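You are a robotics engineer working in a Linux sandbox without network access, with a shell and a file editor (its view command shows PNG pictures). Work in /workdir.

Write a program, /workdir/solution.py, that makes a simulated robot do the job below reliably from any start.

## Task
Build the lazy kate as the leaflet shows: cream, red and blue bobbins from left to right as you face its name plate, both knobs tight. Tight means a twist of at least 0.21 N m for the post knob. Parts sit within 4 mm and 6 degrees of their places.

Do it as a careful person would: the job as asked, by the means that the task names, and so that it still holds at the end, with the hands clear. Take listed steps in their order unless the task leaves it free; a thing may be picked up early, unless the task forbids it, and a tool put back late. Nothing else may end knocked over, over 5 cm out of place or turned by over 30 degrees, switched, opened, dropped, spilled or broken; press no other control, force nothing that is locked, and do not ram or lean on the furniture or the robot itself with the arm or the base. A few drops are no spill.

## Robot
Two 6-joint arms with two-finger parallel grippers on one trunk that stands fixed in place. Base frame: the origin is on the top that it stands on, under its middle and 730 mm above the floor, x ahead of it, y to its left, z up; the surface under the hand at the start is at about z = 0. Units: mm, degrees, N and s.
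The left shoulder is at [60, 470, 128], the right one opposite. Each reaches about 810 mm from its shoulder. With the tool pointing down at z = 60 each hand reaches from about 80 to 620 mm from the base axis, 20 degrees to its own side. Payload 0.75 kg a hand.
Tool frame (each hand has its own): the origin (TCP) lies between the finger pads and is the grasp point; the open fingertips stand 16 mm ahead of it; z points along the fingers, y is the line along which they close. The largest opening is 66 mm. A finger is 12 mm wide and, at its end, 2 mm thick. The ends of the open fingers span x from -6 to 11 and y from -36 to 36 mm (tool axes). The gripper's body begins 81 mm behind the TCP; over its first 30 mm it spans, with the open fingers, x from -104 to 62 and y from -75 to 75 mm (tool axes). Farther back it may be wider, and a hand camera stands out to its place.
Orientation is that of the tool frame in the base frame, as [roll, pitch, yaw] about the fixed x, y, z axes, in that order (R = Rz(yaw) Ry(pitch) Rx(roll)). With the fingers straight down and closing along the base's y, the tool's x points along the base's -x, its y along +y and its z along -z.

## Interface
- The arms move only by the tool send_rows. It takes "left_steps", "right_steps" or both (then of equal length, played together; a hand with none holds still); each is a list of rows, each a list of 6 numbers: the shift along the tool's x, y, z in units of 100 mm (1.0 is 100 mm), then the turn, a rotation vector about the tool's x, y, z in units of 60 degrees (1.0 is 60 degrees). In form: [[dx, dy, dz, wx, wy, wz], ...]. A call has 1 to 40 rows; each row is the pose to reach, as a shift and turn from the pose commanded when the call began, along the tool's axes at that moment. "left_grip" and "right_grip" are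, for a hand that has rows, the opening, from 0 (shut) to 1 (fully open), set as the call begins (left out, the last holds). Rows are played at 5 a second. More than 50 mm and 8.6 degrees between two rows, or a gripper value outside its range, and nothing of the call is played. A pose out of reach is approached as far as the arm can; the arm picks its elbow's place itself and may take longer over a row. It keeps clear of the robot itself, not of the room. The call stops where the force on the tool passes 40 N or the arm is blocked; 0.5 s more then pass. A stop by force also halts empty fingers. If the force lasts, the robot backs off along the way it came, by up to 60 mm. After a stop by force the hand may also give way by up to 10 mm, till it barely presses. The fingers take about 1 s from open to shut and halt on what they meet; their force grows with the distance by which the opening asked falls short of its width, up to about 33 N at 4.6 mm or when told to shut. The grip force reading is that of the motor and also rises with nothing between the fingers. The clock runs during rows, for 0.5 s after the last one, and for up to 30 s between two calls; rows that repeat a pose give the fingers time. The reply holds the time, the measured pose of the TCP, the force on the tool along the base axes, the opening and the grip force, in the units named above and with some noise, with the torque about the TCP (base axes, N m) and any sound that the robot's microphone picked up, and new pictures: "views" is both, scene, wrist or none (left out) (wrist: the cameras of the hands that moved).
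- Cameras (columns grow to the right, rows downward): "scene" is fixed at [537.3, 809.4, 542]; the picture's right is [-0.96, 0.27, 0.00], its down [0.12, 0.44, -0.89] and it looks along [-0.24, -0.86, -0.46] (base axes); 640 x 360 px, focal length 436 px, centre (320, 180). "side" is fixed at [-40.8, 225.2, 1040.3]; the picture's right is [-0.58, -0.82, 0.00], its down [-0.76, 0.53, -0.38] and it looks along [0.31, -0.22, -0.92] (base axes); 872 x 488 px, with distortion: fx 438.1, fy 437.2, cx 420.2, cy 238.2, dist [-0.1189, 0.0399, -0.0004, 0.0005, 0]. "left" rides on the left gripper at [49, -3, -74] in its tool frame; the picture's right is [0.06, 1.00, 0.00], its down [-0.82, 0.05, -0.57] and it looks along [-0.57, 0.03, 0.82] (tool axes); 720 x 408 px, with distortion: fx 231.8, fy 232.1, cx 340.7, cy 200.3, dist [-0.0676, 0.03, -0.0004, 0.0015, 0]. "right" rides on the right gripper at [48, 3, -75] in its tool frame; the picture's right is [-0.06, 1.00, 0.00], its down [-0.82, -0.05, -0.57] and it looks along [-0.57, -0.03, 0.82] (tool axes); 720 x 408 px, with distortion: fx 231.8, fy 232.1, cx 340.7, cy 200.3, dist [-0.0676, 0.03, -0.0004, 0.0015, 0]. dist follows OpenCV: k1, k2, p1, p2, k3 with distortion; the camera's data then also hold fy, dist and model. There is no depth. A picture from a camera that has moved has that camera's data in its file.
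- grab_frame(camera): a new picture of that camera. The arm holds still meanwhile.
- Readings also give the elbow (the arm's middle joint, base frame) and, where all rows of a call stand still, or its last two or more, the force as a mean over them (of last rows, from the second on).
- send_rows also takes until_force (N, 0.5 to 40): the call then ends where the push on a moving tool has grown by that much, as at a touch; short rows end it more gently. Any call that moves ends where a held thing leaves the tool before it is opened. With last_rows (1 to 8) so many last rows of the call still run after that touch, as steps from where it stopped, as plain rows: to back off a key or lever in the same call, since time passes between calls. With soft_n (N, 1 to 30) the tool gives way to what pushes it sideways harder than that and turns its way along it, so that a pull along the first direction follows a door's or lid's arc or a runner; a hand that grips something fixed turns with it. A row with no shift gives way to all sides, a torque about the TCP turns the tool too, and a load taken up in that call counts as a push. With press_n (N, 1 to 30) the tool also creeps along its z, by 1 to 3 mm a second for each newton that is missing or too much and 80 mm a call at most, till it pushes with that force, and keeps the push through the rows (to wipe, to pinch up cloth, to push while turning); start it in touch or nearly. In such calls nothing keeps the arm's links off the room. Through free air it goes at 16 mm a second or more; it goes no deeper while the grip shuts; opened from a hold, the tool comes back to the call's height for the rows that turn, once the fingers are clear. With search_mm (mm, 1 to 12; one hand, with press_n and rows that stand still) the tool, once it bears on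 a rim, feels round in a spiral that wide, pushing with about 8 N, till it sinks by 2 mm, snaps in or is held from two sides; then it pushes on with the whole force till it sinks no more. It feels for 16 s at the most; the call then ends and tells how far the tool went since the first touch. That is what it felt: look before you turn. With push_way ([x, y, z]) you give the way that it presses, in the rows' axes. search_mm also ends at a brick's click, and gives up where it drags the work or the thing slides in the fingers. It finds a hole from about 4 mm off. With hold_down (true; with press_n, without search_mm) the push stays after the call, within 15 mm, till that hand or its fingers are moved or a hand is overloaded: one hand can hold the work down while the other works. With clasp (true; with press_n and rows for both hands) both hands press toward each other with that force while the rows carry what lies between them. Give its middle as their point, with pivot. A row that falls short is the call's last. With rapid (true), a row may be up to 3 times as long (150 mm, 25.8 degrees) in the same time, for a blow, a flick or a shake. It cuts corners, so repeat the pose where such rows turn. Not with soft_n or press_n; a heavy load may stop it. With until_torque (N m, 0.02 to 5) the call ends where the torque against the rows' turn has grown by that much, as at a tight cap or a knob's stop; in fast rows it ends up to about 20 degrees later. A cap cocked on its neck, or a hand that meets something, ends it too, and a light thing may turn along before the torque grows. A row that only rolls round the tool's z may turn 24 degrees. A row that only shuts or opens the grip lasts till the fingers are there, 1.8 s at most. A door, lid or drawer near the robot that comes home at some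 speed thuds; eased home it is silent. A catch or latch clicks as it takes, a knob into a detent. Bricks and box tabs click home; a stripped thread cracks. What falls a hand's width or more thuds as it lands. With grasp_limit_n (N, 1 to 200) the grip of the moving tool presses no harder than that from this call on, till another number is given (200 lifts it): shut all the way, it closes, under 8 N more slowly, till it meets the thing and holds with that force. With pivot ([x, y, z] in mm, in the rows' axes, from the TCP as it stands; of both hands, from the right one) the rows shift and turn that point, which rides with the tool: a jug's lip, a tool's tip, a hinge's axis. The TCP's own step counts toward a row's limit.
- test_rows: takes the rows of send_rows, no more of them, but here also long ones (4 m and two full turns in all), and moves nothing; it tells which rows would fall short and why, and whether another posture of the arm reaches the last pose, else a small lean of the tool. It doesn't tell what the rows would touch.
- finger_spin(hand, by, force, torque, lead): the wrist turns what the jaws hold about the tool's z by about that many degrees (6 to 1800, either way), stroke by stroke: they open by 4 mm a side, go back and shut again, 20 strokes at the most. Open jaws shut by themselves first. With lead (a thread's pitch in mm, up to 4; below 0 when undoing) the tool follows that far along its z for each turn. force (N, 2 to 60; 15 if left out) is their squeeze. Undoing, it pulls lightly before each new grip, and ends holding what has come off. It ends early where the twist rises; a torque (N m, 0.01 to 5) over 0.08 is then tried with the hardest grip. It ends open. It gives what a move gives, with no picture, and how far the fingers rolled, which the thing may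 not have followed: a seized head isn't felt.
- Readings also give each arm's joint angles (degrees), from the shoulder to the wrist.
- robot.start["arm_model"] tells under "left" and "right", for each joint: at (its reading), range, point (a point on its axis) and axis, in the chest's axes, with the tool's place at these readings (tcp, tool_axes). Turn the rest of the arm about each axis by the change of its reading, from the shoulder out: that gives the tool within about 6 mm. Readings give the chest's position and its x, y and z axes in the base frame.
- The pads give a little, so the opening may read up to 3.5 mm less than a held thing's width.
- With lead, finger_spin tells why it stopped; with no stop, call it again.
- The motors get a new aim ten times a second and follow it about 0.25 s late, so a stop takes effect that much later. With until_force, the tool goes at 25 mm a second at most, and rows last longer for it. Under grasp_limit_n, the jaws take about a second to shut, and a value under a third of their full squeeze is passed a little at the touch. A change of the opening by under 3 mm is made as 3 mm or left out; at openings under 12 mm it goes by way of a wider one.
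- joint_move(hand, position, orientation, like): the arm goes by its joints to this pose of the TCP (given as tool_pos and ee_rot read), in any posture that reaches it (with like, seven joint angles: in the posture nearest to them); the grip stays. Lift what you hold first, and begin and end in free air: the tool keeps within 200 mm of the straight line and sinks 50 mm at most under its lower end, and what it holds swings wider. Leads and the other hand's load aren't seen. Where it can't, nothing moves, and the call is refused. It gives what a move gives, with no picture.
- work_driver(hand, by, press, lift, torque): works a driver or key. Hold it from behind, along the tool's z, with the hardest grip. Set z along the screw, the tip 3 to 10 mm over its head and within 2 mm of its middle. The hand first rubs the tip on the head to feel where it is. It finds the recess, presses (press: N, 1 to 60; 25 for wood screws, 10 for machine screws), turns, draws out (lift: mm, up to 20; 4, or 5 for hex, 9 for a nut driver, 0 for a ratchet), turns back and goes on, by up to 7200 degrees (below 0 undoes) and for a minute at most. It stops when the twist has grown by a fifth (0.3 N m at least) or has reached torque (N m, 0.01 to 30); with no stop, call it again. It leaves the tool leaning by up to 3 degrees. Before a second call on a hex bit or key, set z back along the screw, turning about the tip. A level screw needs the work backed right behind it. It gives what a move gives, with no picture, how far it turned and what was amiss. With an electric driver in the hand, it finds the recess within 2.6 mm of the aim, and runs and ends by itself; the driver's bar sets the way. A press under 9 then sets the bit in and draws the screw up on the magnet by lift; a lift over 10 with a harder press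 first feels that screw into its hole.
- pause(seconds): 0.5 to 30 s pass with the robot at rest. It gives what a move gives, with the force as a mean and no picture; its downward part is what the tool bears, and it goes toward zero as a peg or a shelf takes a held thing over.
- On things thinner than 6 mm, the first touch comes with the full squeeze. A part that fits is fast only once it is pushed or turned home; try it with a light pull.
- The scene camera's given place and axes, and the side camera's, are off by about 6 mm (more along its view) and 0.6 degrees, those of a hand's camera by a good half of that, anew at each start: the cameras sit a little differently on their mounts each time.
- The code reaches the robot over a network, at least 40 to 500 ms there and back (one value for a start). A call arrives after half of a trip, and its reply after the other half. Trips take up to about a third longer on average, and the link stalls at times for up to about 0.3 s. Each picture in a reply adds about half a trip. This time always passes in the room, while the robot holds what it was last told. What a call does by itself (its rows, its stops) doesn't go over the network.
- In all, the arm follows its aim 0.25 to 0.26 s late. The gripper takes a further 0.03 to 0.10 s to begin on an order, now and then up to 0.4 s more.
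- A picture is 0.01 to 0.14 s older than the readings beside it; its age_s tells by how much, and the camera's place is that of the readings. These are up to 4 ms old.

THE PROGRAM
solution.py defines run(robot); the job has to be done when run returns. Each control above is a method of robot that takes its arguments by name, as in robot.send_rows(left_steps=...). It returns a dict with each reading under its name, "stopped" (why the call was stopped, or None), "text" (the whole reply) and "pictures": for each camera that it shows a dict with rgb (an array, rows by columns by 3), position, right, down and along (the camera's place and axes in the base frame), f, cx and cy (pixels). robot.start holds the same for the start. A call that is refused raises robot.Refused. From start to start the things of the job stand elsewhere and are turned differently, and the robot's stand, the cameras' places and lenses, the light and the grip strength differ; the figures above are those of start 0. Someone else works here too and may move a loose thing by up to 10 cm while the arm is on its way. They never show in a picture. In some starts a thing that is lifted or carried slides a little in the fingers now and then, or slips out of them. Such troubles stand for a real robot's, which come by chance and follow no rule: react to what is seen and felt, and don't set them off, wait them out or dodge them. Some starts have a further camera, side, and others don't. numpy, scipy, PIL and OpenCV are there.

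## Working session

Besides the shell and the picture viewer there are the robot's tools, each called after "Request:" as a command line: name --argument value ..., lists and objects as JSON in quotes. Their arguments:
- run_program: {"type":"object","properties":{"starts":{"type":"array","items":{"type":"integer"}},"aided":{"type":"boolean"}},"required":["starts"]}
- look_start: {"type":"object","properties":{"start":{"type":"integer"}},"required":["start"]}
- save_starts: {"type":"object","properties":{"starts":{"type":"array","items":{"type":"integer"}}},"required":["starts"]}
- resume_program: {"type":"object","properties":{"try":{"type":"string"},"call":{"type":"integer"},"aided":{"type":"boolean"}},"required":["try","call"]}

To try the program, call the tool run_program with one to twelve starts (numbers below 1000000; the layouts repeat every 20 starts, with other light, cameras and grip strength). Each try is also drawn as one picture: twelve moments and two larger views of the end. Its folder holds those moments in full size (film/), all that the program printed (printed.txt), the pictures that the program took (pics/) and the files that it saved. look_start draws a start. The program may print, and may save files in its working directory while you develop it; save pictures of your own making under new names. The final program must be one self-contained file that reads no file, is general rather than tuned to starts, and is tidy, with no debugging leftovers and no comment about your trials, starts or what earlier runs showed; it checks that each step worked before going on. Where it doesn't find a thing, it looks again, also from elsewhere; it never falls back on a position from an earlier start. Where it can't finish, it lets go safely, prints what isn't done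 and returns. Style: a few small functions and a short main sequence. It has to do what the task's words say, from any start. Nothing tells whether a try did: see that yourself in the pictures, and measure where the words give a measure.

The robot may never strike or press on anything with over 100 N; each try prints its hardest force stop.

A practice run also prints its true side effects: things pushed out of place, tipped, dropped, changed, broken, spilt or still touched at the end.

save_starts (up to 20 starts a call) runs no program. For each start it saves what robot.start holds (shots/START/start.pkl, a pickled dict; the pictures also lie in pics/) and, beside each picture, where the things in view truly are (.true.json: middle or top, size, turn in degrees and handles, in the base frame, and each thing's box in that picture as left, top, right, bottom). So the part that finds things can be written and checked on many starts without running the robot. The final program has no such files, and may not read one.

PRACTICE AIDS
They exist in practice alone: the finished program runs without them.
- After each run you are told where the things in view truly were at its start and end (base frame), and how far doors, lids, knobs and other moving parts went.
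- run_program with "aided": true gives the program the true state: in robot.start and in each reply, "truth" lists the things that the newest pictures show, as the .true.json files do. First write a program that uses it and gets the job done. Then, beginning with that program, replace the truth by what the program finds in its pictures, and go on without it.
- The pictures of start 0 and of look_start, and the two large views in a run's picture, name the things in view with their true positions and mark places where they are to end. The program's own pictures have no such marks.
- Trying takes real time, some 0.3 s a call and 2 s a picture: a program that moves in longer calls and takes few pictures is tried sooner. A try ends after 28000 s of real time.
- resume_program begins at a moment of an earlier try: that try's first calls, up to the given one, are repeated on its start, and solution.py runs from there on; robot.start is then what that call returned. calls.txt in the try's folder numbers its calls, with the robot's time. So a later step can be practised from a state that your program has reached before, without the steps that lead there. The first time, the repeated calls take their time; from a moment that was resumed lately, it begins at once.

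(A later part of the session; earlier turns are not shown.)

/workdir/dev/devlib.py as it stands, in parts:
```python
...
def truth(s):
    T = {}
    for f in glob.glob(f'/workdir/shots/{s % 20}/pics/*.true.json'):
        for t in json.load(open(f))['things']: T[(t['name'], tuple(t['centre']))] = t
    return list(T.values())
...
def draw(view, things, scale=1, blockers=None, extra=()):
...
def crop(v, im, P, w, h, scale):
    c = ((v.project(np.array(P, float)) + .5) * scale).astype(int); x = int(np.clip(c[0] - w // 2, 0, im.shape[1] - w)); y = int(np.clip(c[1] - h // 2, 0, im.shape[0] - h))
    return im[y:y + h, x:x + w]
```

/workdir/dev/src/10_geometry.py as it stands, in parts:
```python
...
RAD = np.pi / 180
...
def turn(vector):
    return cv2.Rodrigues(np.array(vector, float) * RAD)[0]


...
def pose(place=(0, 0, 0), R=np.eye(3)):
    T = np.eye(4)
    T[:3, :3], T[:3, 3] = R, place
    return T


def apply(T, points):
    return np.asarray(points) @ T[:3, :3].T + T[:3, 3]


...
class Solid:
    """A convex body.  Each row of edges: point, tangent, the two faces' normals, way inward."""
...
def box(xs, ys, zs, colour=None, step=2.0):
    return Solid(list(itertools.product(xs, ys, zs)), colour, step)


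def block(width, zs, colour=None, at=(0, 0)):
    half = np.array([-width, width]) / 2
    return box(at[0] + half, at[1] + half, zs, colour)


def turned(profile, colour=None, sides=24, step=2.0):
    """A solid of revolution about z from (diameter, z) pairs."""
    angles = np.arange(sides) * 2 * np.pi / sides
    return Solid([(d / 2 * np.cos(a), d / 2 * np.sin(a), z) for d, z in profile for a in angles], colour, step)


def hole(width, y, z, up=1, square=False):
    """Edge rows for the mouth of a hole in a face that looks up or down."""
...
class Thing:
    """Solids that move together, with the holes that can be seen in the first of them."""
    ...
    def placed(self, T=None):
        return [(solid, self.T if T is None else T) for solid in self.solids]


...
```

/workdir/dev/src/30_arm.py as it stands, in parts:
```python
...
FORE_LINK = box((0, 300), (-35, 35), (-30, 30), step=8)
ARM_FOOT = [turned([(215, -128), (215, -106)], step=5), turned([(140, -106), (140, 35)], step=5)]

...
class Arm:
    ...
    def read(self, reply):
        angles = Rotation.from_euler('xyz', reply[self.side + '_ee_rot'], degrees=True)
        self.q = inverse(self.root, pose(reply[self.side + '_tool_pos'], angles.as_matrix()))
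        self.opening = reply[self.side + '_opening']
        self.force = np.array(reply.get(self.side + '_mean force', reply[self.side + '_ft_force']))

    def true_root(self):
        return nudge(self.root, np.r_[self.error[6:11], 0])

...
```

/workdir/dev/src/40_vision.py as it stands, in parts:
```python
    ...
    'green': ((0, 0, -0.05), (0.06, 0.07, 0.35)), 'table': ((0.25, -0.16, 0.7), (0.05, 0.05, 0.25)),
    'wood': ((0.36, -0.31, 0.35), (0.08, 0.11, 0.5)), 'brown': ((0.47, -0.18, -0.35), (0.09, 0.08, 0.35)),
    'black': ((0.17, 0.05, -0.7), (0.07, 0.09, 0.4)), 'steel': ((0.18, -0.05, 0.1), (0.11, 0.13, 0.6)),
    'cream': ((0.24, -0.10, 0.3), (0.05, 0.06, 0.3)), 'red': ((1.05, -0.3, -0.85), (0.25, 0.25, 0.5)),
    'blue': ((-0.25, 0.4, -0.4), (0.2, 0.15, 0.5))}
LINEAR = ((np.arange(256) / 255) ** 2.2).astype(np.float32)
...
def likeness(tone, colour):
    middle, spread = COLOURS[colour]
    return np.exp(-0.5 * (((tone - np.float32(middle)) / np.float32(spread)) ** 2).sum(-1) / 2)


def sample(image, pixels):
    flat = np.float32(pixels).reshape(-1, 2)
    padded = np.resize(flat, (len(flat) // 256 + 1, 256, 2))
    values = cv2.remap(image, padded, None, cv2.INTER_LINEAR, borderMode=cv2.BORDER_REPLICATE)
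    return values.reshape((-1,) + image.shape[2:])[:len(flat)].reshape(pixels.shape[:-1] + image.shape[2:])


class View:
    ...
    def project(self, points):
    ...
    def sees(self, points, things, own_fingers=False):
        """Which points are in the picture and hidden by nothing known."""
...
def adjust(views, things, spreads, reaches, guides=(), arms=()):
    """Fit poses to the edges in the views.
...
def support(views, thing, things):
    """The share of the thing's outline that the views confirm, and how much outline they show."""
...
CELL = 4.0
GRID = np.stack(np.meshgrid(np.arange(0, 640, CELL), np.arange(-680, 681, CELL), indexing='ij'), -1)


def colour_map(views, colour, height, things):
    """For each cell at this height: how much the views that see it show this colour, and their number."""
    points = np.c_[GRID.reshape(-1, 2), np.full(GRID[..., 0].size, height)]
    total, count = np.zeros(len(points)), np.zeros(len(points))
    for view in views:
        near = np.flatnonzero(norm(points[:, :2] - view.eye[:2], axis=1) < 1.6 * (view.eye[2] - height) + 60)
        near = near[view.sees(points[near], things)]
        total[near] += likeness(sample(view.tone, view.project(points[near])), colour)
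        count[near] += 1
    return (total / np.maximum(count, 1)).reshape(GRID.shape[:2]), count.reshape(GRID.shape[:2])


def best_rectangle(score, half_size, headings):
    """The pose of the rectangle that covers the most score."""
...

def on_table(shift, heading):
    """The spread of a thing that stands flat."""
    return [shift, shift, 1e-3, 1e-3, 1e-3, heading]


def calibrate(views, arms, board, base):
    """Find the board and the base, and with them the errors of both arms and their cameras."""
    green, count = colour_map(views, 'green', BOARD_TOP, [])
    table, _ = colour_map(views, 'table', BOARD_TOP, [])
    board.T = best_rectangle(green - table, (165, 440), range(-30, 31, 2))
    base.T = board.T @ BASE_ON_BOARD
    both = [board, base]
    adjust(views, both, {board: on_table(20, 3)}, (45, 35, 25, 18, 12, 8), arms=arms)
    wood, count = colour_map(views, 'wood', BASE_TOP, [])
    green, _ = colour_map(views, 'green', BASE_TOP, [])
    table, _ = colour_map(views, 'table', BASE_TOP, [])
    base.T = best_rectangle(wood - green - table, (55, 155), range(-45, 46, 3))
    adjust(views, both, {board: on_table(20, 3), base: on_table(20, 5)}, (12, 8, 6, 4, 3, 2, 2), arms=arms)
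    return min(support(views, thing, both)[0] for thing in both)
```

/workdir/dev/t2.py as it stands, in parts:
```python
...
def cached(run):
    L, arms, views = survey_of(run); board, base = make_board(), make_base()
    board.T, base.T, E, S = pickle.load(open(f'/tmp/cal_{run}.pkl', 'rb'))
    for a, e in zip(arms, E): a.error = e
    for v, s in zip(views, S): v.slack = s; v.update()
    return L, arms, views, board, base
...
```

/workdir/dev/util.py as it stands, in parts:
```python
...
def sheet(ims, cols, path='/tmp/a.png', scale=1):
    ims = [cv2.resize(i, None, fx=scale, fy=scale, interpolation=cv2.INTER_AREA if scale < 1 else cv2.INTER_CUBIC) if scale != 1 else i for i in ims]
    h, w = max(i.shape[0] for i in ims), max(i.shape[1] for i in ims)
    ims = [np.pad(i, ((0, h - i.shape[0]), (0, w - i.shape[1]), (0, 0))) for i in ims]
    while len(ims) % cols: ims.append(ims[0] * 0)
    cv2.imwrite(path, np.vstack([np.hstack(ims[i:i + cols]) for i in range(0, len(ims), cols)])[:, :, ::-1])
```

View /tmp/a.png

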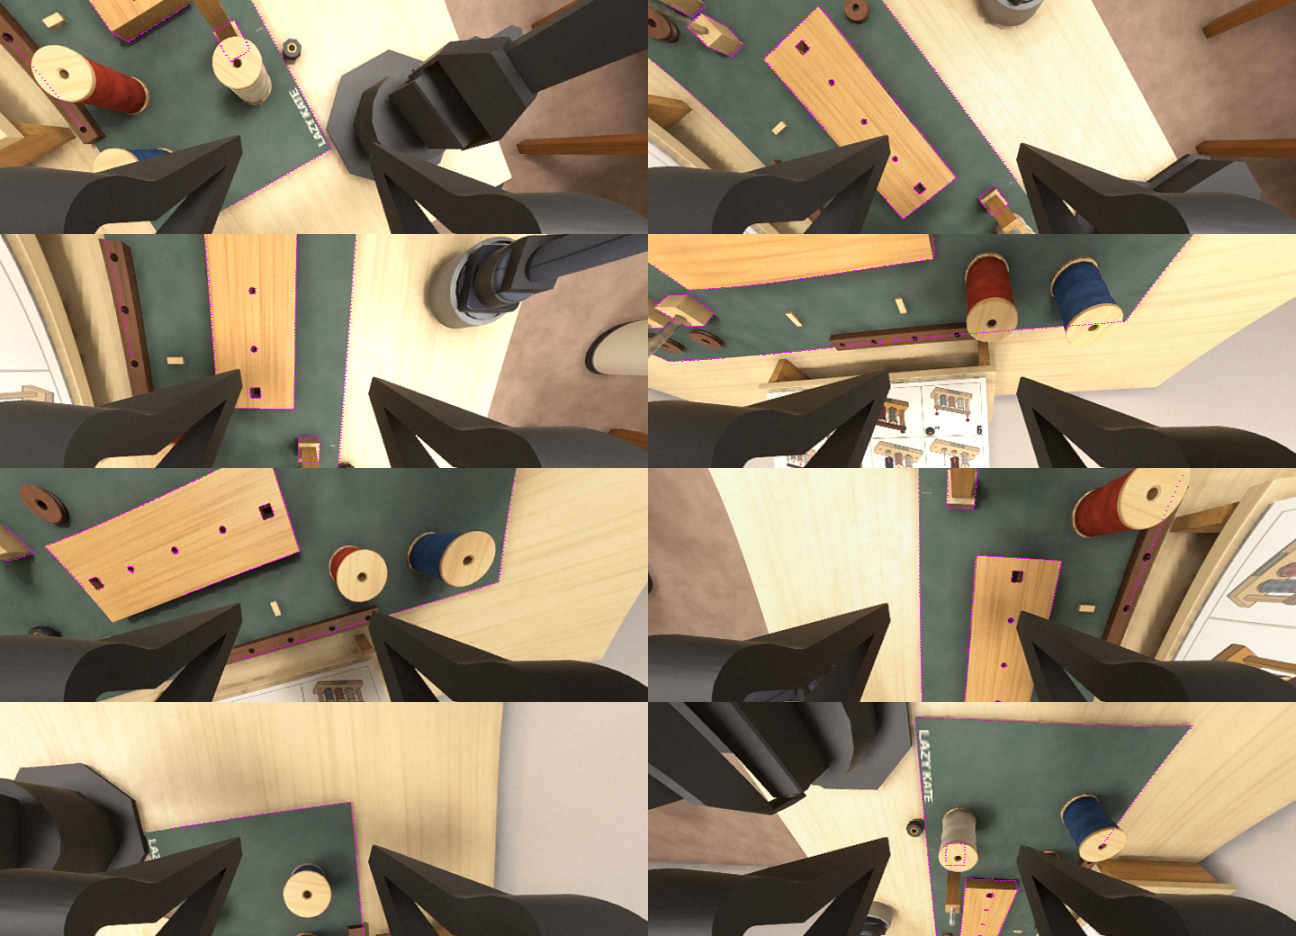

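```bash
cd /workdir/dev; cat > src/20_kit.py <<'EOF'
# ---------------------------------------------------------------- the kit

BOARD_TOP, BASE_TOP = 9.0, 42.0
ROD_HOLES, POST_HOLES = (72, 0, -72), (132, -132)      # from left to right, facing the name plate
STANDS = {'rod': [(60, y, 86) for y in (-225, -285, -345)], 'post': [(-110, y, 90.5) for y in (230, -230)]}
BASE_ON_BOARD = pose((-30, 0, 0))
ON_SIDE, UPSIDE_DOWN = turn(Y * 90), turn(X * 180)


def make_board():
    solids = [box((-165, 165), (-440, 440), (8.4, BOARD_TOP), 'green', 5)]
    solids += [block(28, (BOARD_TOP, 37), 'wood', at) for at in STANDS['rod']]
    solids += [block(34, (BOARD_TOP, 33), 'wood', at) for at in STANDS['post']]
    solids += [box((83, 107), (y - 5, y + 5), (BOARD_TOP, 15)) for y in (100, -100)]
    return Thing('board', solids)


def make_easel():
    leaflet = Solid([(x, y, z) for y in (-220, 220) for x, z in ((178, 66), (178, 88), (378, 352), (420, 352), (420, 66))], step=8)
    return Thing('easel', [leaflet] + [box((191, 420), (y - 14, y + 14), (0, 66), step=8) for y in (200, -200)])


def make_base():
    holes = [hole(8.4, y, BASE_TOP) for y in ROD_HOLES] + [hole(15, y, BASE_TOP, square=True) for y in POST_HOLES]
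    return Thing('base', [box((-55, 55), (-155, 155), (17, BASE_TOP), 'wood')], holes)


class Part(Thing):
    """A loose part, with its origin in its middle and z along its holes or its length."""

    rests = (np.eye(3), ON_SIDE)        # ways it can lie
    spins = range(0, 360, 15)           # turns about z that leave it alike
    reversible = True

    def __init__(self, name, colour, solids, holes=()):
        super().__init__(name, solids, holes)
        self.colour, self.found, self.fitted = colour, False, False
        self.corners = np.vstack([solid.corners for solid in solids])
        self.half = self.corners[:, 2].max()

    def straighten(self):
        """Choose among its alike poses the one with z and then x pointing most upward."""
        if self.reversible and self.T[2, 2] < 0:
            self.T = self.T @ pose(R=UPSIDE_DOWN)
        if len(self.spins) > 4:
            self.T = self.T @ pose(R=turn(Z * np.arctan2(self.T[2, 1], self.T[2, 0]) / RAD))


class Rod(Part):
    width, seat, rests = 8.0, 93.0, (ON_SIDE,)

    def __init__(self):
        super().__init__('rod', 'steel', [turned([(5, -77), (8, -75), (8, 75), (5, 77)], 'steel', 16)])


class Whorl(Part):
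    width, seat, rests = 35.5, 47.0, (np.eye(3),)

    def __init__(self):
        super().__init__('whorl', 'brown', [turned([(35.5, -5), (35.5, 5)], 'brown')], [hole(10, 0, 5 * s, s) for s in (1, -1)])


class Bobbin(Part):
    width, seat = 55.0, 98.0

    def __init__(self, colour):
        solids = [turned([(55.5, 43 * s), (55.5, 46 * s)], 'wood') for s in (1, -1)] + [turned([(52, -43), (52, 43)], colour)]
        super().__init__(colour + ' bobbin', colour, solids, [hole(10, 0, 46 * s, s) for s in (1, -1)])


class Post(Part):
    width, seat, rests, spins, reversible = 22.0, 100.0, (ON_SIDE,), (0, 90, 180, 270), False

    def __init__(self):
        tenon = Solid([(x * w, y * w, z) for w, z in ((7.2, -58), (7.2, -77.5), (5.7, -79.5)) for x in (-1, 1) for y in (-1, 1)], 'wood')
        super().__init__('post', 'wood', [block(21.8, (-58, 52.5), 'wood'), tenon, turned([(8, 52.5), (8, 79.5)], 'steel', 16)])


class Rail(Part):
    width, seat, spins = 26.0, 159.5, (90, 270)

    def __init__(self):
        holes = [hole(10.2 if y in ROD_HOLES else 9.3, y, 7 * s, s) for y in ROD_HOLES + POST_HOLES for s in (1, -1)]
        super().__init__('rail', 'brown', [box((-13, 13), (-150, 150), (-7, 7), 'brown')], holes)


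class Knob(Part):
    width, seat = 27.0, 175.5

    def __init__(self):
        super().__init__('knob', 'black', [turned([(27, -9), (27, 9)], 'black')], [hole(14, 0, 9 * s, s) for s in (1, -1)])


EOF
cat > src/45_finding.py <<'EOF'
# ---------------------------------------------------------------- finding the parts

SURE = 0.5      # the support at which a part counts as seen


def nearest_views(views, place, things, count=5):
    clear = [view for view in views if view.sees(place[None], things)[0]]
    return sorted(clear, key=lambda view: norm(view.eye - place))[:count]


def guesses(views, part, things):
    """Poses in which the part would cover patches of its colour."""
    found = []
    for R in part.rests:
        corners = part.corners @ R.T
        half_size, height = np.abs(corners[:, :2]).max(0), -corners[:, 2].min()
        headings = [0] if abs(half_size[0] - half_size[1]) < 1 else range(0, 180, 4 if half_size.max() > 60 else 15)
        for floor, count in ((BOARD_TOP - 2, 3), (BASE_TOP, 1)):
            score = colour_map(views, part.colour, floor + height + min(height, 5), things)[0] - 0.2
            for _ in range(count):
                T = best_rectangle(score, np.maximum(half_size, CELL), headings)
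                score[(np.abs((GRID - T[:2, 3]) @ T[:2, :2]) < half_size + 8).all(-1)] = -0.2
                found += [T @ pose(Z * (floor + height), turn(Z * end) @ R) for end in ((0,) if part.reversible else (0, 180))]
    return found


def try_pose(views, part, T, things, spread=(10, 10, 4, 15, 15, 15)):
    """Fit the part from a guess and tell how well the views bear it out."""
    others = [thing for thing in things if thing is not part]
    near = nearest_views(views, T[:3, 3], others)
    part.T = T
    adjust(near, others + [part], {part: spread}, (14, 9, 6, 4, 3, 2))
    share, count = support(near, part, others + [part])
    lowest = apply(part.T, part.corners)[:, 2].min()
    return share * min(count / 40, 1) * (-4 < lowest < BASE_TOP + 15) * (len(near) > 1)


def search(views, part, things, board):
    """Look for a part in its stands and then all over the table."""
    stands = [board.T @ pose(at) for at in STANDS.get(part.name, ())]
    free = [T for T in stands if all(norm(thing.T[:3, 3] - T[:3, 3]) > 15 for thing in things)]
    for T in free:
        if try_pose(views, part, T, things, (2, 2, 0.5, 1, 1, 2)) > 0.7 * SURE:
            return True
    tries = [(try_pose(views, part, T, things), part.T) for T in guesses(views, part, things)]
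    share, part.T = max(tries, key=lambda pair: pair[0])
    part.straighten()
    return share > SURE


EOF
cat > t8.py <<'EOF'
from t2 import *
FIX = Thing('robot', [turned([(125, 0), (125, 120)], step=8), turned([(70, 120), (70, 900)], step=12)])
orig = try_pose
def try_pose(*a, **k):
    r = orig(*a, **k); rec.append(r); return r
import t2; t2.try_pose = try_pose
for run in sys.argv[1:]:
    L, arms, views, board, base = cached(run); t0 = time.time()
    easel = make_easel(); easel.T = board.T
    for v in views: v.in_sight += v.arm.solids(v.q)[-2:] + [(s, a.root) for a in arms for s in ARM_FOOT] + FIX.placed()
    tr = truth(int(run.split('start')[1])); tb = [t for t in tr if 'kit board' in t['name']][0]; off = board.T[:3, 3] - np.r_[tb['centre'][:2], 0]
    things = [board, base, easel]; out = []
    for p in [Bobbin('red'), Bobbin('blue'), Bobbin('cream'), Post(), Post(), Rod(), Rod(), Rod(), Rail(), Whorl(), Whorl(), Whorl(), Knob(), Knob()]:
        rec = []; ok = search(views, p, things, board); things.append(p)
        c = [t for t in tr if t['name'].split()[-1] == p.name.split()[-1] and (p.name[-6:] != 'bobbin' or p.colour in t['name'])]
        P = (inv(board.T) @ p.T)[:3, 3] + np.r_[tb['centre'][:2], 0]
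        t = min(c, key=lambda t: norm(t['centre'] - P)); e = P - t['centre']; tilt = np.degrees(np.arccos(p.T[2, 2])); rec.sort(reverse=True)
        out.append('%s%s %.2f/%.2f e%.0f t%.0f/%d' % (p.name[:4], '' if ok else '!!', rec[0], (rec + [0])[1], norm(e), tilt, t['tilt']))
    print(run, '%.0fs' % (time.time() - t0), ' | '.join(out))
sheet([draw(v, things)[:260] for v in views[:8]], 2, scale=1)
EOF
export OMP_NUM_THREADS=1 OPENBLAS_NUM_THREADS=1
(python3 t8.py 007_start2{1,4,5,6,8} > /tmp/o1 2>&1 &  python3 t8.py 007_start{29,32,33,34,37} > /tmp/o2 2>&1; wait); cat /tmp/o1 /tmp/o2
```

```text
007_start21 16s red  0.75/0.19 e1 t1/0 | blue 0.64/0.19 e1 t87/90 | crea!! 0.14/0.09 e986 t90/0 | post 0.89/0.00 e1 t1/0 | post 0.89/0.00 e1 t1/0 | rod 0.85/0.00 e1 t0/0 | rod 0.84/0.00 e0 t0/0 | rod 0.83/0.00 e0 t1/0 | rail 0.89/0.80 e0 t1/0 | whor 0.92/0.90 e1 t1/0 | whor 0.89/0.81 e1 t1/0 | whor 0.83/0.28 e1 t1/0 | knob 0.66/0.38 e1 t3/0 | knob!! 0.37/0.34 e2 t21/90
007_start24 16s red  0.85/0.14 e0 t1/0 | blue 0.67/0.10 e1 t1/0 | crea!! 0.14/0.08 e958 t89/0 | post 0.87/0.00 e1 t0/0 | post 0.93/0.00 e1 t0/0 | rod 0.83/0.00 e0 t0/0 | rod 0.81/0.00 e0 t0/0 | rod 0.86/0.00 e0 t1/0 | rail 0.83/0.78 e5 t35/0 | whor 0.84/0.28 e1 t1/0 | whor!! 0.31/0.26 e654 t2/0 | whor!! 0.31/0.24 e628 t4/0 | knob 0.75/0.34 e1 t7/0 | knob!! 0.30/0.24 e137 t11/0
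007_start25 17s red  0.83/0.15 e0 t1/0 | blue 0.75/0.13 e1 t2/0 | crea!! 0.05/0.04 e964 t9/0 | post 0.87/0.00 e1 t0/0 | post 0.89/0.00 e1 t0/0 | rod 0.85/0.00 e0 t0/0 | rod 0.91/0.00 e1 t0/0 | rod 0.85/0.00 e0 t0/0 | rail 0.94/0.94 e0 t2/0 | whor 0.94/0.57 e1 t2/0 | whor 0.57/0.45 e2 t3/0 | whor!! 0.44/0.25 e290 t35/0 | knob 0.88/0.72 e1 t6/0 | knob 0.73/0.22 e1 t4/0
007_start26 16s red  0.74/0.21 e2 t0/0 | blue 0.54/0.14 e3 t0/0 | crea!! 0.06/0.03 e553 t90/0 | post 0.86/0.00 e1 t0/0 | post 0.91/0.00 e1 t0/0 | rod 0.85/0.00 e1 t0/0 | rod 0.82/0.00 e0 t0/0 | rod 0.80/0.00 e1 t0/0 | rail 0.95/0.86 e1 t39/38 | whor 0.84/0.83 e1 t1/0 | whor 0.82/0.75 e0 t27/27 | whor 0.76/0.41 e1 t2/0 | knob 0.68/0.67 e1 t8/0 | knob 0.68/0.25 e1 t4/0
007_start28 15s red  0.83/0.18 e1 t2/0 | blue 0.71/0.14 e2 t1/0 | crea!! 0.10/0.08 e915 t84/0 | post 0.87/0.00 e1 t0/0 | post 0.92/0.00 e1 t0/0 | rod 0.88/0.00 e1 t0/0 | rod 0.89/0.00 e1 t0/0 | rod 0.88/0.00 e1 t1/0 | rail 0.92/0.81 e1 t12/12 | whor 0.94/0.93 e1 t2/0 | whor 0.92/0.87 e1 t0/0 | whor 0.88/0.36 e1 t2/0 | knob 0.68/0.67 e1 t1/0 | knob 0.66/0.25 e0 t0/0
007_start29 16s red  0.78/0.16 e1 t2/0 | blue 0.63/0.11 e1 t0/0 | crea!! 0.14/0.12 e852 t89/0 | post 0.90/0.00 e1 t0/0 | post 0.89/0.00 e1 t0/0 | rod 0.84/0.00 e1 t0/0 | rod 0.84/0.00 e0 t0/0 | rod 0.87/0.00 e0 t0/0 | rail 0.91/0.89 e1 t18/15 | whor 0.96/0.82 e1 t31/30 | whor 0.78/0.75 e1 t1/0 | whor 0.71/0.23 e4 t20/0 | knob 0.73/0.69 e3 t20/0 | knob 0.70/0.24 e1 t10/0
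007_start32 16s red  0.74/0.13 e1 t2/0 | blue 0.77/0.14 e0 t0/0 | crea!! 0.23/0.11 e849 t89/0 | post 0.83/0.00 e1 t0/0 | post 0.91/0.00 e1 t0/0 | rod 0.85/0.00 e1 t0/0 | rod 0.81/0.00 e0 t0/0 | rod 0.84/0.00 e0 t0/0 | rail 0.95/0.79 e0 t1/0 | whor 0.85/0.73 e1 t1/0 | whor 0.89/0.73 e1 t29/28 | whor 0.73/0.28 e1 t1/0 | knob 0.73/0.25 e1 t2/0 | knob!! 0.44/0.22 e155 t14/0
007_start33 17s red  0.80/0.24 e1 t1/0 | blue 0.72/0.11 e1 t1/0 | crea!! 0.11/0.06 e863 t78/0 | post 0.90/0.00 e1 t0/0 | post 0.94/0.00 e1 t0/0 | rod 0.86/0.00 e0 t0/0 | rod 0.83/0.00 e0 t0/0 | rod 0.88/0.00 e0 t0/0 | rail 0.96/0.96 e1 t3/2 | whor 0.86/0.85 e1 t1/0 | whor 0.85/0.61 e1 t2/0 | whor 0.62/0.20 e2 t3/0 | knob 0.73/0.21 e1 t6/0 | knob!! 0.22/0.15 e582 t2/180
007_start34 16s red  0.75/0.23 e1 t2/0 | blue 0.57/0.08 e1 t0/0 | crea!! 0.24/0.19 e723 t83/0 | post 0.90/0.00 e1 t0/0 | post 0.91/0.00 e1 t0/0 | rod 0.83/0.00 e1 t0/0 | rod 0.83/0.00 e0 t0/0 | rod 0.85/0.00 e0 t0/0 | rail 0.96/0.86 e1 t9/10 | whor 0.91/0.73 e0 t0/0 | whor 0.72/0.70 e1 t0/0 | whor 0.71/0.30 e1 t1/0 | knob 0.68/0.63 e1 t2/0 | knob 0.63/0.27 e1 t14/21
007_start37 16s red  0.85/0.25 e1 t2/0 | blue 0.71/0.11 e1 t2/0 | crea!! 0.09/0.09 e963 t84/0 | post 0.80/0.00 e1 t0/0 | post 0.88/0.00 e1 t1/0 | rod 0.89/0.00 e1 t0/0 | rod 0.83/0.00 e1 t0/0 | rod 0.87/0.00 e1 t0/0 | rail 0.86/0.71 e0 t0/0 | whor 0.90/0.86 e1 t1/0 | whor 0.86/0.29 e1 t1/0 | whor!! 0.28/0.26 e400 t9/0 | knob 0.84/0.25 e1 t2/0 | knob!! 0.32/0.25 e331 t87/0
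```

```bash
cd /workdir/dev; cat > t9.py <<'EOF'
from t2 import *
FIX = Thing('robot', [turned([(125, 0), (125, 120)], step=8), turned([(70, 120), (70, 900)], step=12)])
ims = []
for run in sys.argv[1:]:
    L, arms, views, board, base = cached(run)
    easel = make_easel(); easel.T = board.T
    for v in views: v.in_sight += v.arm.solids(v.q)[-2:] + [(s, a.root) for a in arms for s in ARM_FOOT] + FIX.placed()
    things = [board, base, easel]
    for c, h in (('cream', 58), ('brown', 17), ('black', 21)):
        m, n = colour_map(views, c, h, things)
        ims.append(np.dstack([m * 255, m * 255, np.where(n == 0, 255, np.where(n < 3, 120, m * 255))]).astype(np.uint8)[::-1, ::-1])
sheet(ims, 3, scale=1.6)
EOF
python3 t9.py 007_start24 007_start33 007_start37
```

```text
(no output)
```

View /tmp/a.png

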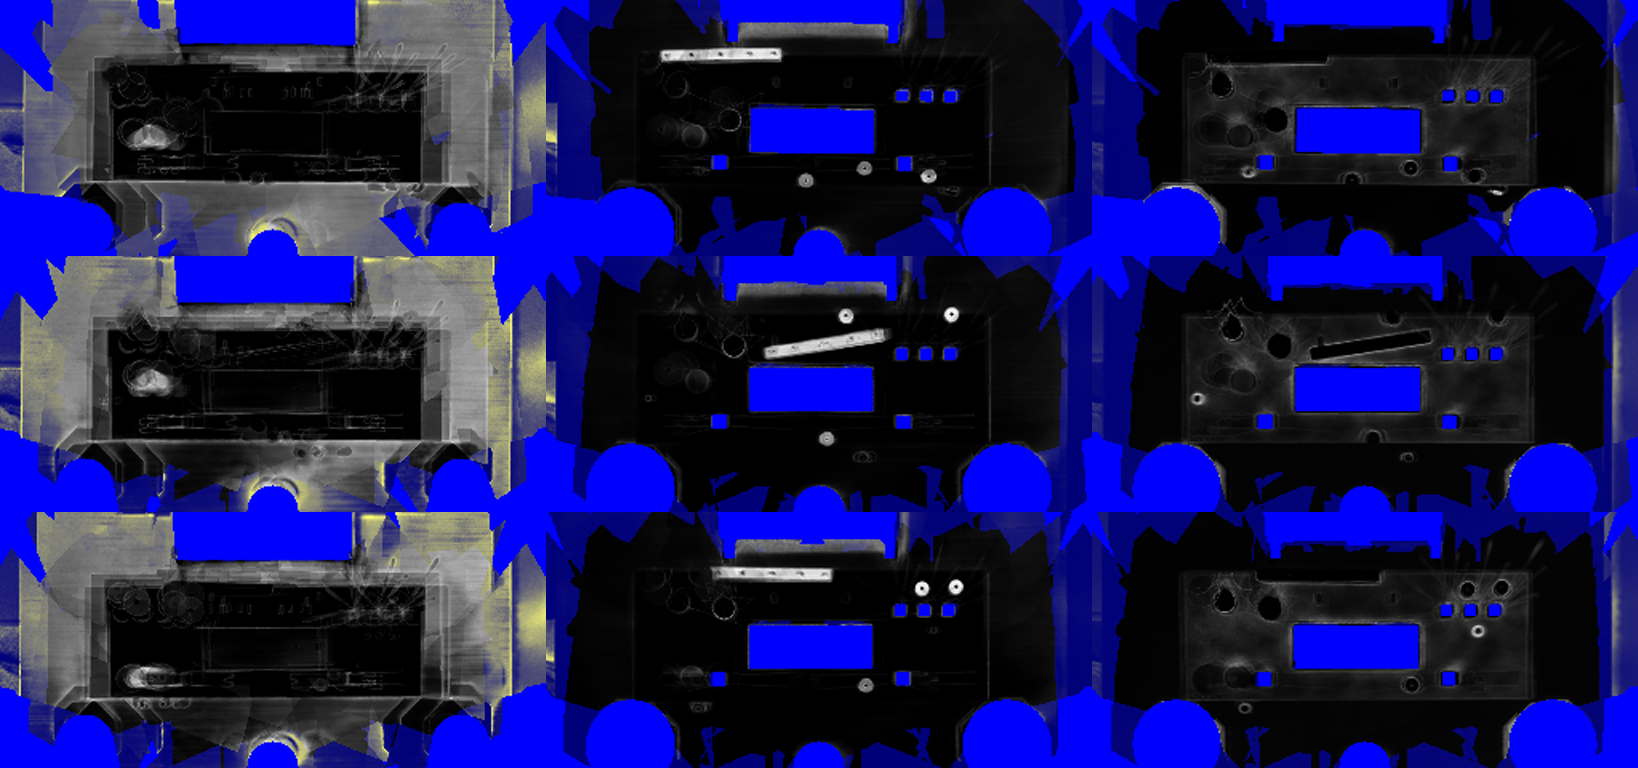

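```bash
cd /workdir/dev; cat > t10.py <<'EOF'
from t2 import *
S = {}
for run in sys.argv[1:]:
    L, arms, views, board, base = cached(run)
    easel = make_easel(); easel.T = board.T
    for v in views: v.in_sight += v.arm.solids(v.q)[-2:] + [(s, a.root) for a in arms for s in ARM_FOOT]
    tr = truth(int(run.split('start')[1])); tb = [t for t in tr if 'kit board' in t['name']][0]
    things = [board, base, easel]; parts = []
    for t in tr:
        n = t['name'].split(); k = n[-1]
        if k in ('base', 'board') or 'leaf' in t['name']: continue
        p = {'rod': Rod, 'whorl': Whorl, 'post': Post, 'rail': Rail, 'knob': Knob, 'bobbin': lambda: Bobbin(n[0])}[k]()
        p.T = board.T @ pose(np.array(t['centre']) - np.r_[tb['centre'][:2], 0], turn(Z * (t['yaw'] + 90)))
        if t['tilt'] in (0, 180): parts.append(p)
        things.append(p)
    g = []
    for v in views:
        P = apply(board.T, [(x, y, 9) for x in range(-150, 151, 20) for y in range(-420, 421, 20)]); P = P[v.sees(P, things)]
        gv = np.median(sample(v.tone, v.project(P)), 0); g.append(gv)
        for p in parts:
            s = [s for s in p.solids if s.colour == p.colour][0]; r = {'knob': 10, 'whorl': 12}.get(p.name)
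            if r: P = np.array([turn(Z * a) @ (r, 0, p.half) for a in range(0, 360, 30)])
            elif 'bobbin' in p.name: P = np.array([turn(Z * a) @ (26, 0, z) for a in range(0, 360, 30) for z in (-25, 0, 25)])
            elif p.name == 'rod': P = np.array([(0, 0, z) for z in range(-40, 70, 10)]); P = P + 4.1 * (lambda d: d / norm(d))((v.eye - p.T[:3, 3]) * [1, 1, 0]) @ p.T[:3, :3]
            elif p.name == 'rail': P = np.array([(x, y, 7) for x in (-8, 8) for y in range(-140, 141, 20)])
            else: continue
            P = apply(p.T, P); P = P[v.sees(P, things)]
            if len(P) > 3 and norm(v.eye - p.T[:3, 3]) < 480:
                key = p.name + ('_table' if apply(p.T, p.corners)[:, 2].min() < 4 else '')
                S.setdefault(key, []).append(np.r_[np.median(sample(v.tone, v.project(P)), 0), gv])
    print(run, np.mean(g, 0), np.std(g, 0), arms[0].green, arms[1].green)
for k, a in S.items():
    a = np.array(a); print(k, len(a), a[:, :3].mean(0), a[:, :3].std(0), '| rel', (a[:, :3] - a[:, 3:]).mean(0), (a[:, :3] - a[:, 3:]).std(0))
print(np.array(S['knob_table'])[:, :3])
EOF
python3 t10.py $(cd ../runs; ls -d 007*)
```

```text
007_start21 [ 0.   -0.   -0.01] [0.   0.   0.05] [-0.14 -0.15  4.64] [-0.2 -0.1  4.7]
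007_start24 [ 0. -0.  0.] [0.   0.   0.06] [-0.13 -0.08  4.42] [-0.14 -0.08  4.56]
007_start25 [ 0.   -0.    0.01] [0.01 0.   0.07] [-0.1  -0.11  4.57] [-0.12 -0.09  4.69]
007_start26 [ 0. -0.  0.] [0.   0.   0.05] [-0.11 -0.14  4.53] [-0.16 -0.11  4.59]
007_start28 [ 0. -0. -0.] [0.01 0.   0.07] [-0.13 -0.11  4.49] [-0.15 -0.08  4.4 ]
007_start29 [ 0. -0. -0.] [0.   0.   0.07] [ 0.01 -0.2   4.51] [-0.12 -0.14  4.7 ]
007_start32 [ 0.   -0.   -0.01] [0.   0.   0.07] [-0.14 -0.12  4.44] [-0.16 -0.12  4.55]
007_start33 [ 0.01 -0.   -0.01] [0.01 0.   0.05] [-0.12 -0.17  4.65] [-0.1  -0.2   4.66]
007_start34 [ 0.   -0.   -0.01] [0.01 0.   0.07] [-0.11 -0.15  4.67] [-0.11 -0.15  4.76]
007_start37 [ 0.   -0.   -0.01] [0.01 0.   0.05] [-0.11 -0.13  4.66] [-0.09 -0.15  4.82]
cream bobbin 50 [ 0.23 -0.09  0.3 ] [0.02 0.02 0.11] | rel [ 0.22 -0.08  0.3 ] [0.02 0.02 0.1 ]
red bobbin 60 [ 1.05 -0.31 -0.84] [0.11 0.04 0.2 ] | rel [ 1.04 -0.31 -0.83] [0.11 0.04 0.2 ]
knob 66 [ 0.18  0.03 -0.24] [0.02 0.04 0.23] | rel [ 0.18  0.03 -0.25] [0.03 0.04 0.22]
rail 39 [ 0.48 -0.19 -0.18] [0.01 0.02 0.11] | rel [ 0.48 -0.18 -0.17] [0.01 0.02 0.11]
rod 179 [ 0.25 -0.12 -0.01] [0.02 0.03 0.1 ] | rel [ 0.25 -0.12  0.01] [0.03 0.03 0.08]
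whorl 140 [ 0.46 -0.16 -0.11] [0.05 0.06 0.2 ] | rel [ 0.46 -0.16 -0.1 ] [0.05 0.06 0.18]
blue bobbin 48 [-0.11  0.35 -0.57] [0.15 0.16 0.18] | rel [-0.11  0.35 -0.55] [0.15 0.16 0.17]
whorl_table 3 [ 0.41 -0.09  0.02] [0.06 0.08 0.11] | rel [ 0.4  -0.09  0.01] [0.07 0.08 0.2 ]
knob_table 7 [ 0.21 -0.02  0.06] [0.04 0.09 0.11] | rel [ 0.21 -0.02  0.05] [0.04 0.09 0.1 ]
[[ 0.3  -0.25  0.02]
 [ 0.2   0.02  0.13]
 [ 0.2  -0.01 -0.  ]
 [ 0.19  0.06  0.21]
 [ 0.18  0.04  0.14]
 [ 0.21 -0.    0.04]
 [ 0.21 -0.01 -0.14]]
```

```bash
cd /workdir/dev; python3 - <<'EOF'
s = open('src/40_vision.py').read()
a = s.index("    'wood': ((0.36"); b = s.index("    'blue':")
s = s[:a] + """    'wood': ((0.36, -0.31, 0.35), (0.08, 0.11, 0.5)), 'brown': ((0.47, -0.17, -0.25), (0.08, 0.08, 0.35)),
    'black': ((0.19, 0.03, -0.4), (0.05, 0.08, 0.5)), 'steel': ((0.21, -0.08, 0.05), (0.1, 0.12, 0.55)),
    'cream': ((0.23, -0.09, 0.27), (0.04, 0.05, 0.22)), 'red': ((1.05, -0.3, -0.85), (0.25, 0.25, 0.5)),
""" + s[b:]
s = s.replace("((-0.25, 0.4, -0.4), (0.2, 0.15, 0.5))", "((-0.2, 0.4, -0.5), (0.2, 0.17, 0.45))")
s = s.replace("np.arange(0, 640, CELL), np.arange(-680, 681, CELL)", "np.arange(20, 600, CELL), np.arange(-620, 621, CELL)")
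a = s.index("def colour_map"); b = s.index("def on_table")
s = s[:a] + '''def colour_map(views, height, things, colour, against=()):
    """For each cell at this height, how much the views that see it show one colour and not the others."""
    points = np.c_[GRID.reshape(-1, 2), np.full(GRID[..., 0].size, height)]
    total, count = np.zeros(len(points)), np.zeros(len(points))
    for view in views:
        near = np.flatnonzero(norm(points[:, :2] - view.eye[:2], axis=1) < 1.6 * (view.eye[2] - height) + 60)
        near = near[view.sees(points[near], things)]
        tone = sample(view.tone, view.project(points[near]))
        total[near] += likeness(tone, colour) - sum(likeness(tone, other) for other in against)
        count[near] += 1
    return (total / (count + 0.7)).reshape(GRID.shape[:2])


def best_rectangle(score, half_size, headings):
    """The pose of the rectangle that covers the most score, with the least of it round about."""
    reach = int(norm(np.add(half_size, 24)) / CELL) + 1
    offsets = np.stack(np.mgrid[-reach:reach + 1, -reach:reach + 1], -1) * CELL
    found = []
    for heading in headings:
        beyond = (np.abs(offsets @ turn(Z * heading)[:2, :2]) - half_size).max(-1)
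        inside, around = beyond <= 0, (beyond > 6) & (beyond < 24)
        kernel = inside / inside.sum() - around / around.sum()
        sums = cv2.filter2D(np.float32(score), -1, np.float32(kernel), borderType=cv2.BORDER_REPLICATE)
        found.append((sums.max(), heading, tuple(GRID.reshape(-1, 2)[sums.argmax()])))
    _, heading, (x, y) = max(found)
    return pose((x, y, 0), turn(Z * heading))


''' + s[b:]
a = s.index("    green, count = colour_map"); b = s.index("    return min(support(views")
s = s[:a] + '''    board.T = best_rectangle(colour_map(views, BOARD_TOP, [], 'green', ['table']), (165, 440), range(-30, 31, 2))
    base.T = board.T @ BASE_ON_BOARD
    both = [board, base]
    adjust(views, both, {board: on_table(20, 3)}, (45, 35, 25, 18, 12, 8), arms=arms)
    base.T = best_rectangle(colour_map(views, BASE_TOP, [], 'wood', ['green', 'table']), (55, 155), range(-45, 46, 3))
    adjust(views, both, {board: on_table(20, 3), base: on_table(20, 5)}, (12, 8, 6, 4, 3, 2, 2), arms=arms)
''' + s[b:]
open('src/40_vision.py', 'w').write(s)
s = open('src/45_finding.py').read()
s = s.replace("colour_map(views, part.colour, floor + height + min(height, 5), things)[0] - 0.2", "colour_map(views, floor + height + min(height, 5), things, part.colour)")
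s = s.replace("< half_size + 8).all(-1)] = -0.2", "< half_size + 6).all(-1)] = np.median(score)")
open('src/45_finding.py', 'w').write(s)
s = open('src/30_arm.py').read()
s = s.replace("ARM_FOOT = [turned([(215, -128), (215, -106)], step=5), turned([(140, -106), (140, 35)], step=5)]", "ARM_FOOT = [turned([(240, -128), (240, -106)], step=5), turned([(160, -106), (160, -48), (120, 35)], step=5)]")
open('src/30_arm.py', 'w').write(s)
EOF
export OMP_NUM_THREADS=1 OPENBLAS_NUM_THREADS=1
python3 t2.py $(cd ../runs; ls -d 007*) | grep 007
(python3 t8.py 007_start2{1,4,5,6,8} > /tmp/o1 2>&1 &  python3 t8.py 007_start{29,32,33,34,37} > /tmp/o2 2>&1; wait); cat /tmp/o1 /tmp/o2 | sed -E 's/\| (post|rod) [^|]*//g'
cat > t9.py <<'EOF'
from t2 import *
L, arms, views, board, base = cached('007_start37')
POLE = [turned([(125, 0), (125, 120)], step=8), turned([(70, 120), (70, 900)], step=12)]
sheet([draw(v, [board], extra=v.arm.solids(v.q)[-2:] + [(s, a.true_root()) for a in arms for s in ARM_FOOT] + [(s, np.eye(4)) for s in POLE])[:260] for v in [views[i] for i in (0, 2, 7, 8, 9, 15)]], 2)
EOF
python3 t9.py
```

```text
007_start21 0.79 [337.94  17.4 ] [-30.11   0.68  -0.03] [0.22 0.26 0.19 0.02 0.01 0.03]
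007_start24 0.77 [340.2   16.13] [-30.13   0.53  -0.02] [0.18 0.26 0.22 0.01 0.02 0.02]
007_start25 0.86 [337.93  67.03] [-30.12   0.18  -0.  ] [0.25 0.41 0.26 0.02 0.02 0.03]
007_start26 0.75 [339.02  69.27] [-30.04   0.27   0.  ] [0.25 0.25 0.21 0.02 0.02 0.02]
007_start28 0.83 [335.22  19.48] [-30.15   0.21  -0.02] [0.23 0.23 0.22 0.02 0.02 0.02]
007_start29 0.79 [337.7   18.76] [-30.11   0.28  -0.02] [0.27 0.26 0.21 0.02 0.02 0.02]
007_start32 0.79 [346.22 -79.45] [-30.09  -0.1   -0.04] [0.27 0.32 0.18 0.01 0.02 0.02]
007_start33 0.80 [333.34  18.18] [-30.08   0.18  -0.02] [0.16 0.3  0.21 0.02 0.01 0.02]
007_start34 0.82 [336.69  20.73] [-30.15   0.22  -0.02] [0.29 0.22 0.21 0.01 0.02 0.01]
007_start37 0.75 [330.29  21.28] [-30.21  -0.09  -0.02] [0.19 0.18 0.21 0.02 0.01 0.02]
007_start21 15s red  0.74/0.18 e1 t1/0 | blue 0.64/0.20 e1 t87/90 | crea 0.77/0.32 e0 t0/0 | rail 0.88/0.72 e0 t1/0 | whor 0.91/0.89 e1 t1/0 | whor 0.88/0.63 e1 t1/0 | whor 0.65/0.47 e2 t20/0 | knob 0.67/0.47 e0 t3/0 | knob!! 0.49/0.40 e76 t6/0
007_start24 15s red  0.86/0.25 e0 t1/0 | blue 0.67/0.10 e1 t1/0 | crea 0.78/0.28 e1 t1/0 | rail 0.83/0.75 e5 t35/0 | whor 0.96/0.90 e1 t2/0 | whor 0.90/0.82 e1 t4/0 | whor 0.79/0.32 e1 t1/0 | knob 0.75/0.39 e1 t5/0 | knob!! 0.40/0.36 e134 t7/0
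007_start25 15s red  0.82/0.17 e0 t1/0 | blue 0.77/0.15 e2 t2/0 | crea 0.75/0.34 e1 t2/0 | rail 0.94/0.87 e0 t2/0 | whor 0.94/0.88 e1 t2/0 | whor 0.87/0.64 e1 t2/0 | whor 0.88/0.63 e1 t2/0 | knob 0.87/0.79 e1 t5/0 | knob 0.74/0.27 e1 t6/0
007_start26 16s red  0.74/0.31 e2 t0/0 | blue 0.54/0.20 e3 t0/0 | crea 0.79/0.34 e0 t1/0 | rail 0.78/0.76 e1 t50/38 | whor 0.82/0.80 e0 t27/27 | whor 0.81/0.77 e1 t1/0 | whor 0.75/0.38 e1 t3/0 | knob 0.77/0.68 e2 t9/0 | knob 0.66/0.22 e3 t9/0
007_start28 17s red  0.83/0.16 e1 t2/0 | blue 0.72/0.12 e2 t1/0 | crea 0.79/0.26 e1 t1/0 | rail 0.82/0.80 e12 t33/12 | whor 0.93/0.91 e1 t2/0 | whor 0.92/0.87 e1 t0/0 | whor 0.88/0.40 e1 t2/0 | knob 0.77/0.59 e1 t6/0 | knob 0.60/0.26 e1 t1/0
007_start29 15s red  0.78/0.16 e2 t2/0 | blue 0.65/0.12 e1 t1/0 | crea 0.73/0.22 e1 t0/0 | rail 0.90/0.88 e9 t48/15 | whor 0.98/0.80 e0 t31/30 | whor 0.79/0.73 e1 t1/0 | whor 0.75/0.25 e4 t21/0 | knob 0.80/0.68 e1 t6/0 | knob 0.72/0.41 e1 t2/0
007_start32 15s red  0.74/0.21 e1 t2/0 | blue 0.77/0.13 e0 t0/0 | crea 0.73/0.31 e1 t2/0 | rail 0.93/0.78 e0 t1/0 | whor 0.86/0.83 e1 t29/28 | whor 0.84/0.72 e1 t1/0 | whor 0.71/0.40 e1 t1/0 | knob 0.72/0.33 e1 t2/0 | knob!! 0.45/0.31 e17 t9/40
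007_start33 15s red  0.80/0.25 e1 t1/0 | blue 0.74/0.11 e1 t1/0 | crea 0.70/0.32 e0 t1/0 | rail 0.95/0.92 e1 t3/2 | whor 0.84/0.82 e1 t1/0 | whor 0.82/0.70 e1 t2/0 | whor 0.70/0.40 e1 t4/0 | knob 0.77/0.16 e1 t2/0 | knob 0.54/0.16 e4 t17/180
007_start34 16s red  0.75/0.24 e1 t2/0 | blue 0.57/0.12 e1 t0/0 | crea 0.75/0.34 e1 t1/0 | rail 0.87/0.75 e7 t33/10 | whor 0.92/0.79 e0 t0/0 | whor 0.78/0.73 e1 t2/0 | whor 0.73/0.41 e1 t1/0 | knob 0.73/0.62 e1 t4/0 | knob 0.64/0.22 e1 t14/21
007_start37 19s red  0.85/0.27 e1 t2/0 | blue 0.70/0.20 e1 t2/0 | crea 0.58/0.40 e2 t0/0 | rail 0.88/0.73 e0 t5/0 | whor 0.85/0.85 e1 t3/0 | whor 0.86/0.78 e1 t0/0 | whor 0.77/0.53 e3 t20/0 | knob 0.79/0.61 e1 t2/0 | knob 0.60/0.20 e1 t5/0
```

View /tmp/a.png

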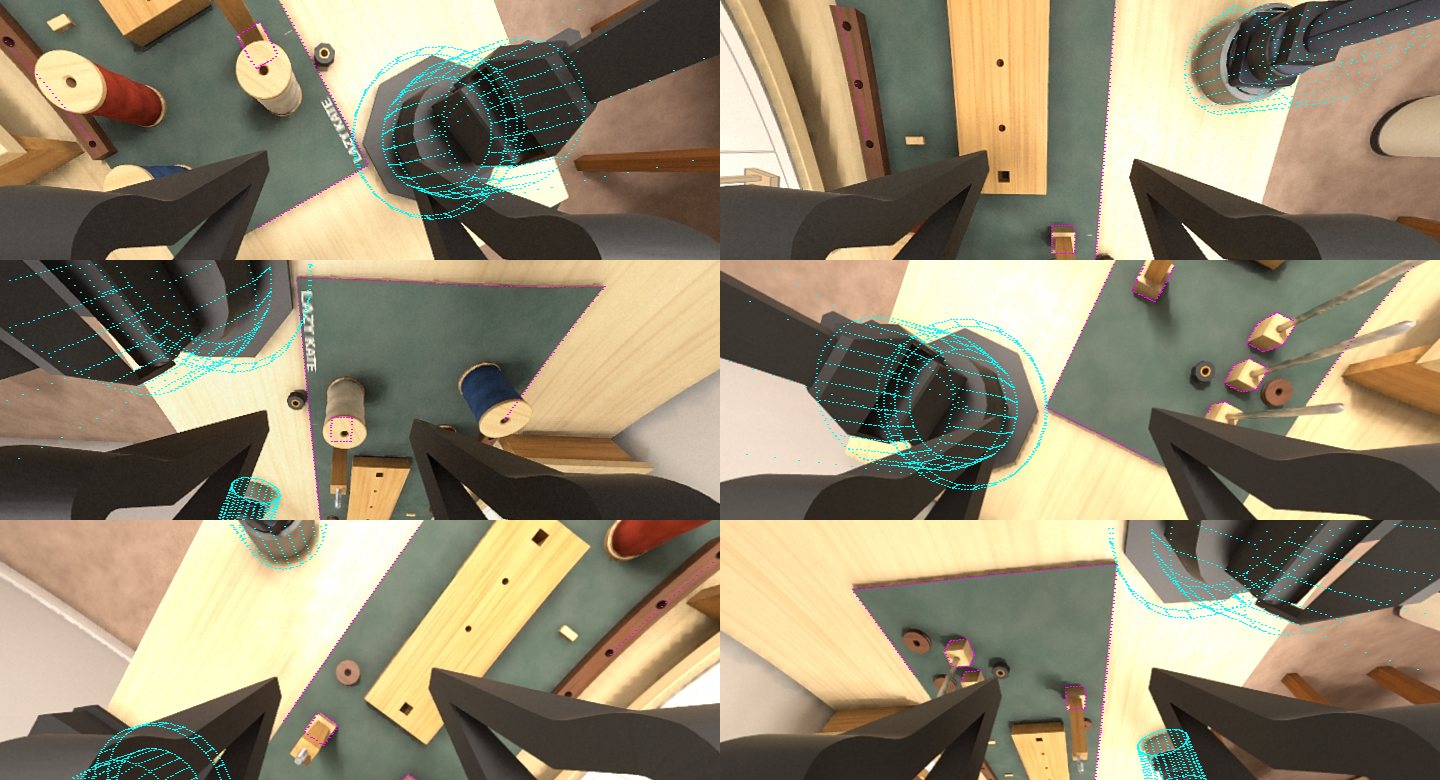

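```bash
cd /workdir/dev; sed -i 's/turned(\[(240, -128), (240, -106)\]/turned([(228, -128), (228, -106)]/' src/30_arm.py; cat > t9.py <<'EOF'
from t2 import *
ims = []
for run in ('007_start21', '007_start24', '007_start32', '007_start33', '007_start37'):
    L, arms, views, board, base = cached(run)
    tr = truth(int(run.split('start')[1])); tb = [t for t in tr if 'kit board' in t['name']][0]
    for t in tr:
        if 'knob' in t['name']:
            print(run, t)
            P = apply(board.T, np.array(t['centre']) - np.r_[tb['centre'][:2], 0])
            for v in (nearest_views(views, P, [board, base]) * 4)[:4]:
                im = cv2.resize(v.rgb, None, fx=5, fy=5, interpolation=cv2.INTER_CUBIC); im = (255 * (im / 255) ** 0.7).astype(np.uint8)
                ims.append(crop(v, im, P, 180, 180, 5))
sheet(ims, 8)
EOF
python3 t9.py
```

```text
007_start21 {'name': 'post knob', 'centre': [196.0, 350.0, 18.0], 'size': [28.0, 28.0, 18.0], 'yaw': 100.0, 'tilt': 0, 'foot_top_z': [9.0, 27.0], 'box': [566, -16, 614, 26]}
007_start21 {'name': 'post knob', 'centre': [159.0, -198.0, 13.0], 'size': [28.0, 28.0, 18.0], 'yaw': 95.0, 'tilt': 90, 'foot_top_z': [-5.0, 31.0]}
007_start24 {'name': 'post knob', 'centre': [201.0, 293.0, 18.0], 'size': [28.0, 28.0, 18.0], 'yaw': 33.0, 'tilt': 0, 'foot_top_z': [9.0, 27.0], 'box': [587, -79, 630, -54]}
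007_start24 {'name': 'post knob', 'centre': [157.0, -330.0, 13.0], 'size': [28.0, 28.0, 18.0], 'yaw': 78.0, 'tilt': 90, 'foot_top_z': [-5.0, 31.0]}
007_start32 {'name': 'post knob', 'centre': [157.0, 325.0, 11.0], 'size': [28.0, 28.0, 18.0], 'yaw': 4.0, 'tilt': 40, 'foot_top_z': [-7.0, 30.0], 'box': [631, -59, 695, 0]}
007_start32 {'name': 'post knob', 'centre': [249.0, -353.0, 18.0], 'size': [28.0, 28.0, 18.0], 'yaw': -157.0, 'tilt': 0, 'foot_top_z': [9.0, 27.0], 'box': [-102, -47, -8, 14]}
007_start33 {'name': 'post knob', 'centre': [282.0, 418.0, 18.0], 'size': [28.0, 28.0, 18.0], 'yaw': 160.0, 'tilt': 0, 'foot_top_z': [9.0, 27.0], 'box': [573, 48, 617, 82]}
007_start33 {'name': 'post knob', 'centre': [134.0, -107.0, 9.0], 'size': [28.0, 28.0, 18.0], 'yaw': 88.0, 'tilt': 180, 'foot_top_z': [0.0, 18.0]}
007_start37 {'name': 'post knob', 'centre': [152.0, 299.0, 9.0], 'size': [28.0, 28.0, 18.0], 'yaw': 145.0, 'tilt': 0, 'foot_top_z': [0.0, 18.0]}
007_start37 {'name': 'post knob', 'centre': [343.0, -284.0, 18.0], 'size': [28.0, 28.0, 18.0], 'yaw': -115.0, 'tilt': 0, 'foot_top_z': [9.0, 27.0], 'box': [-78, 53, 1, 97]}
```

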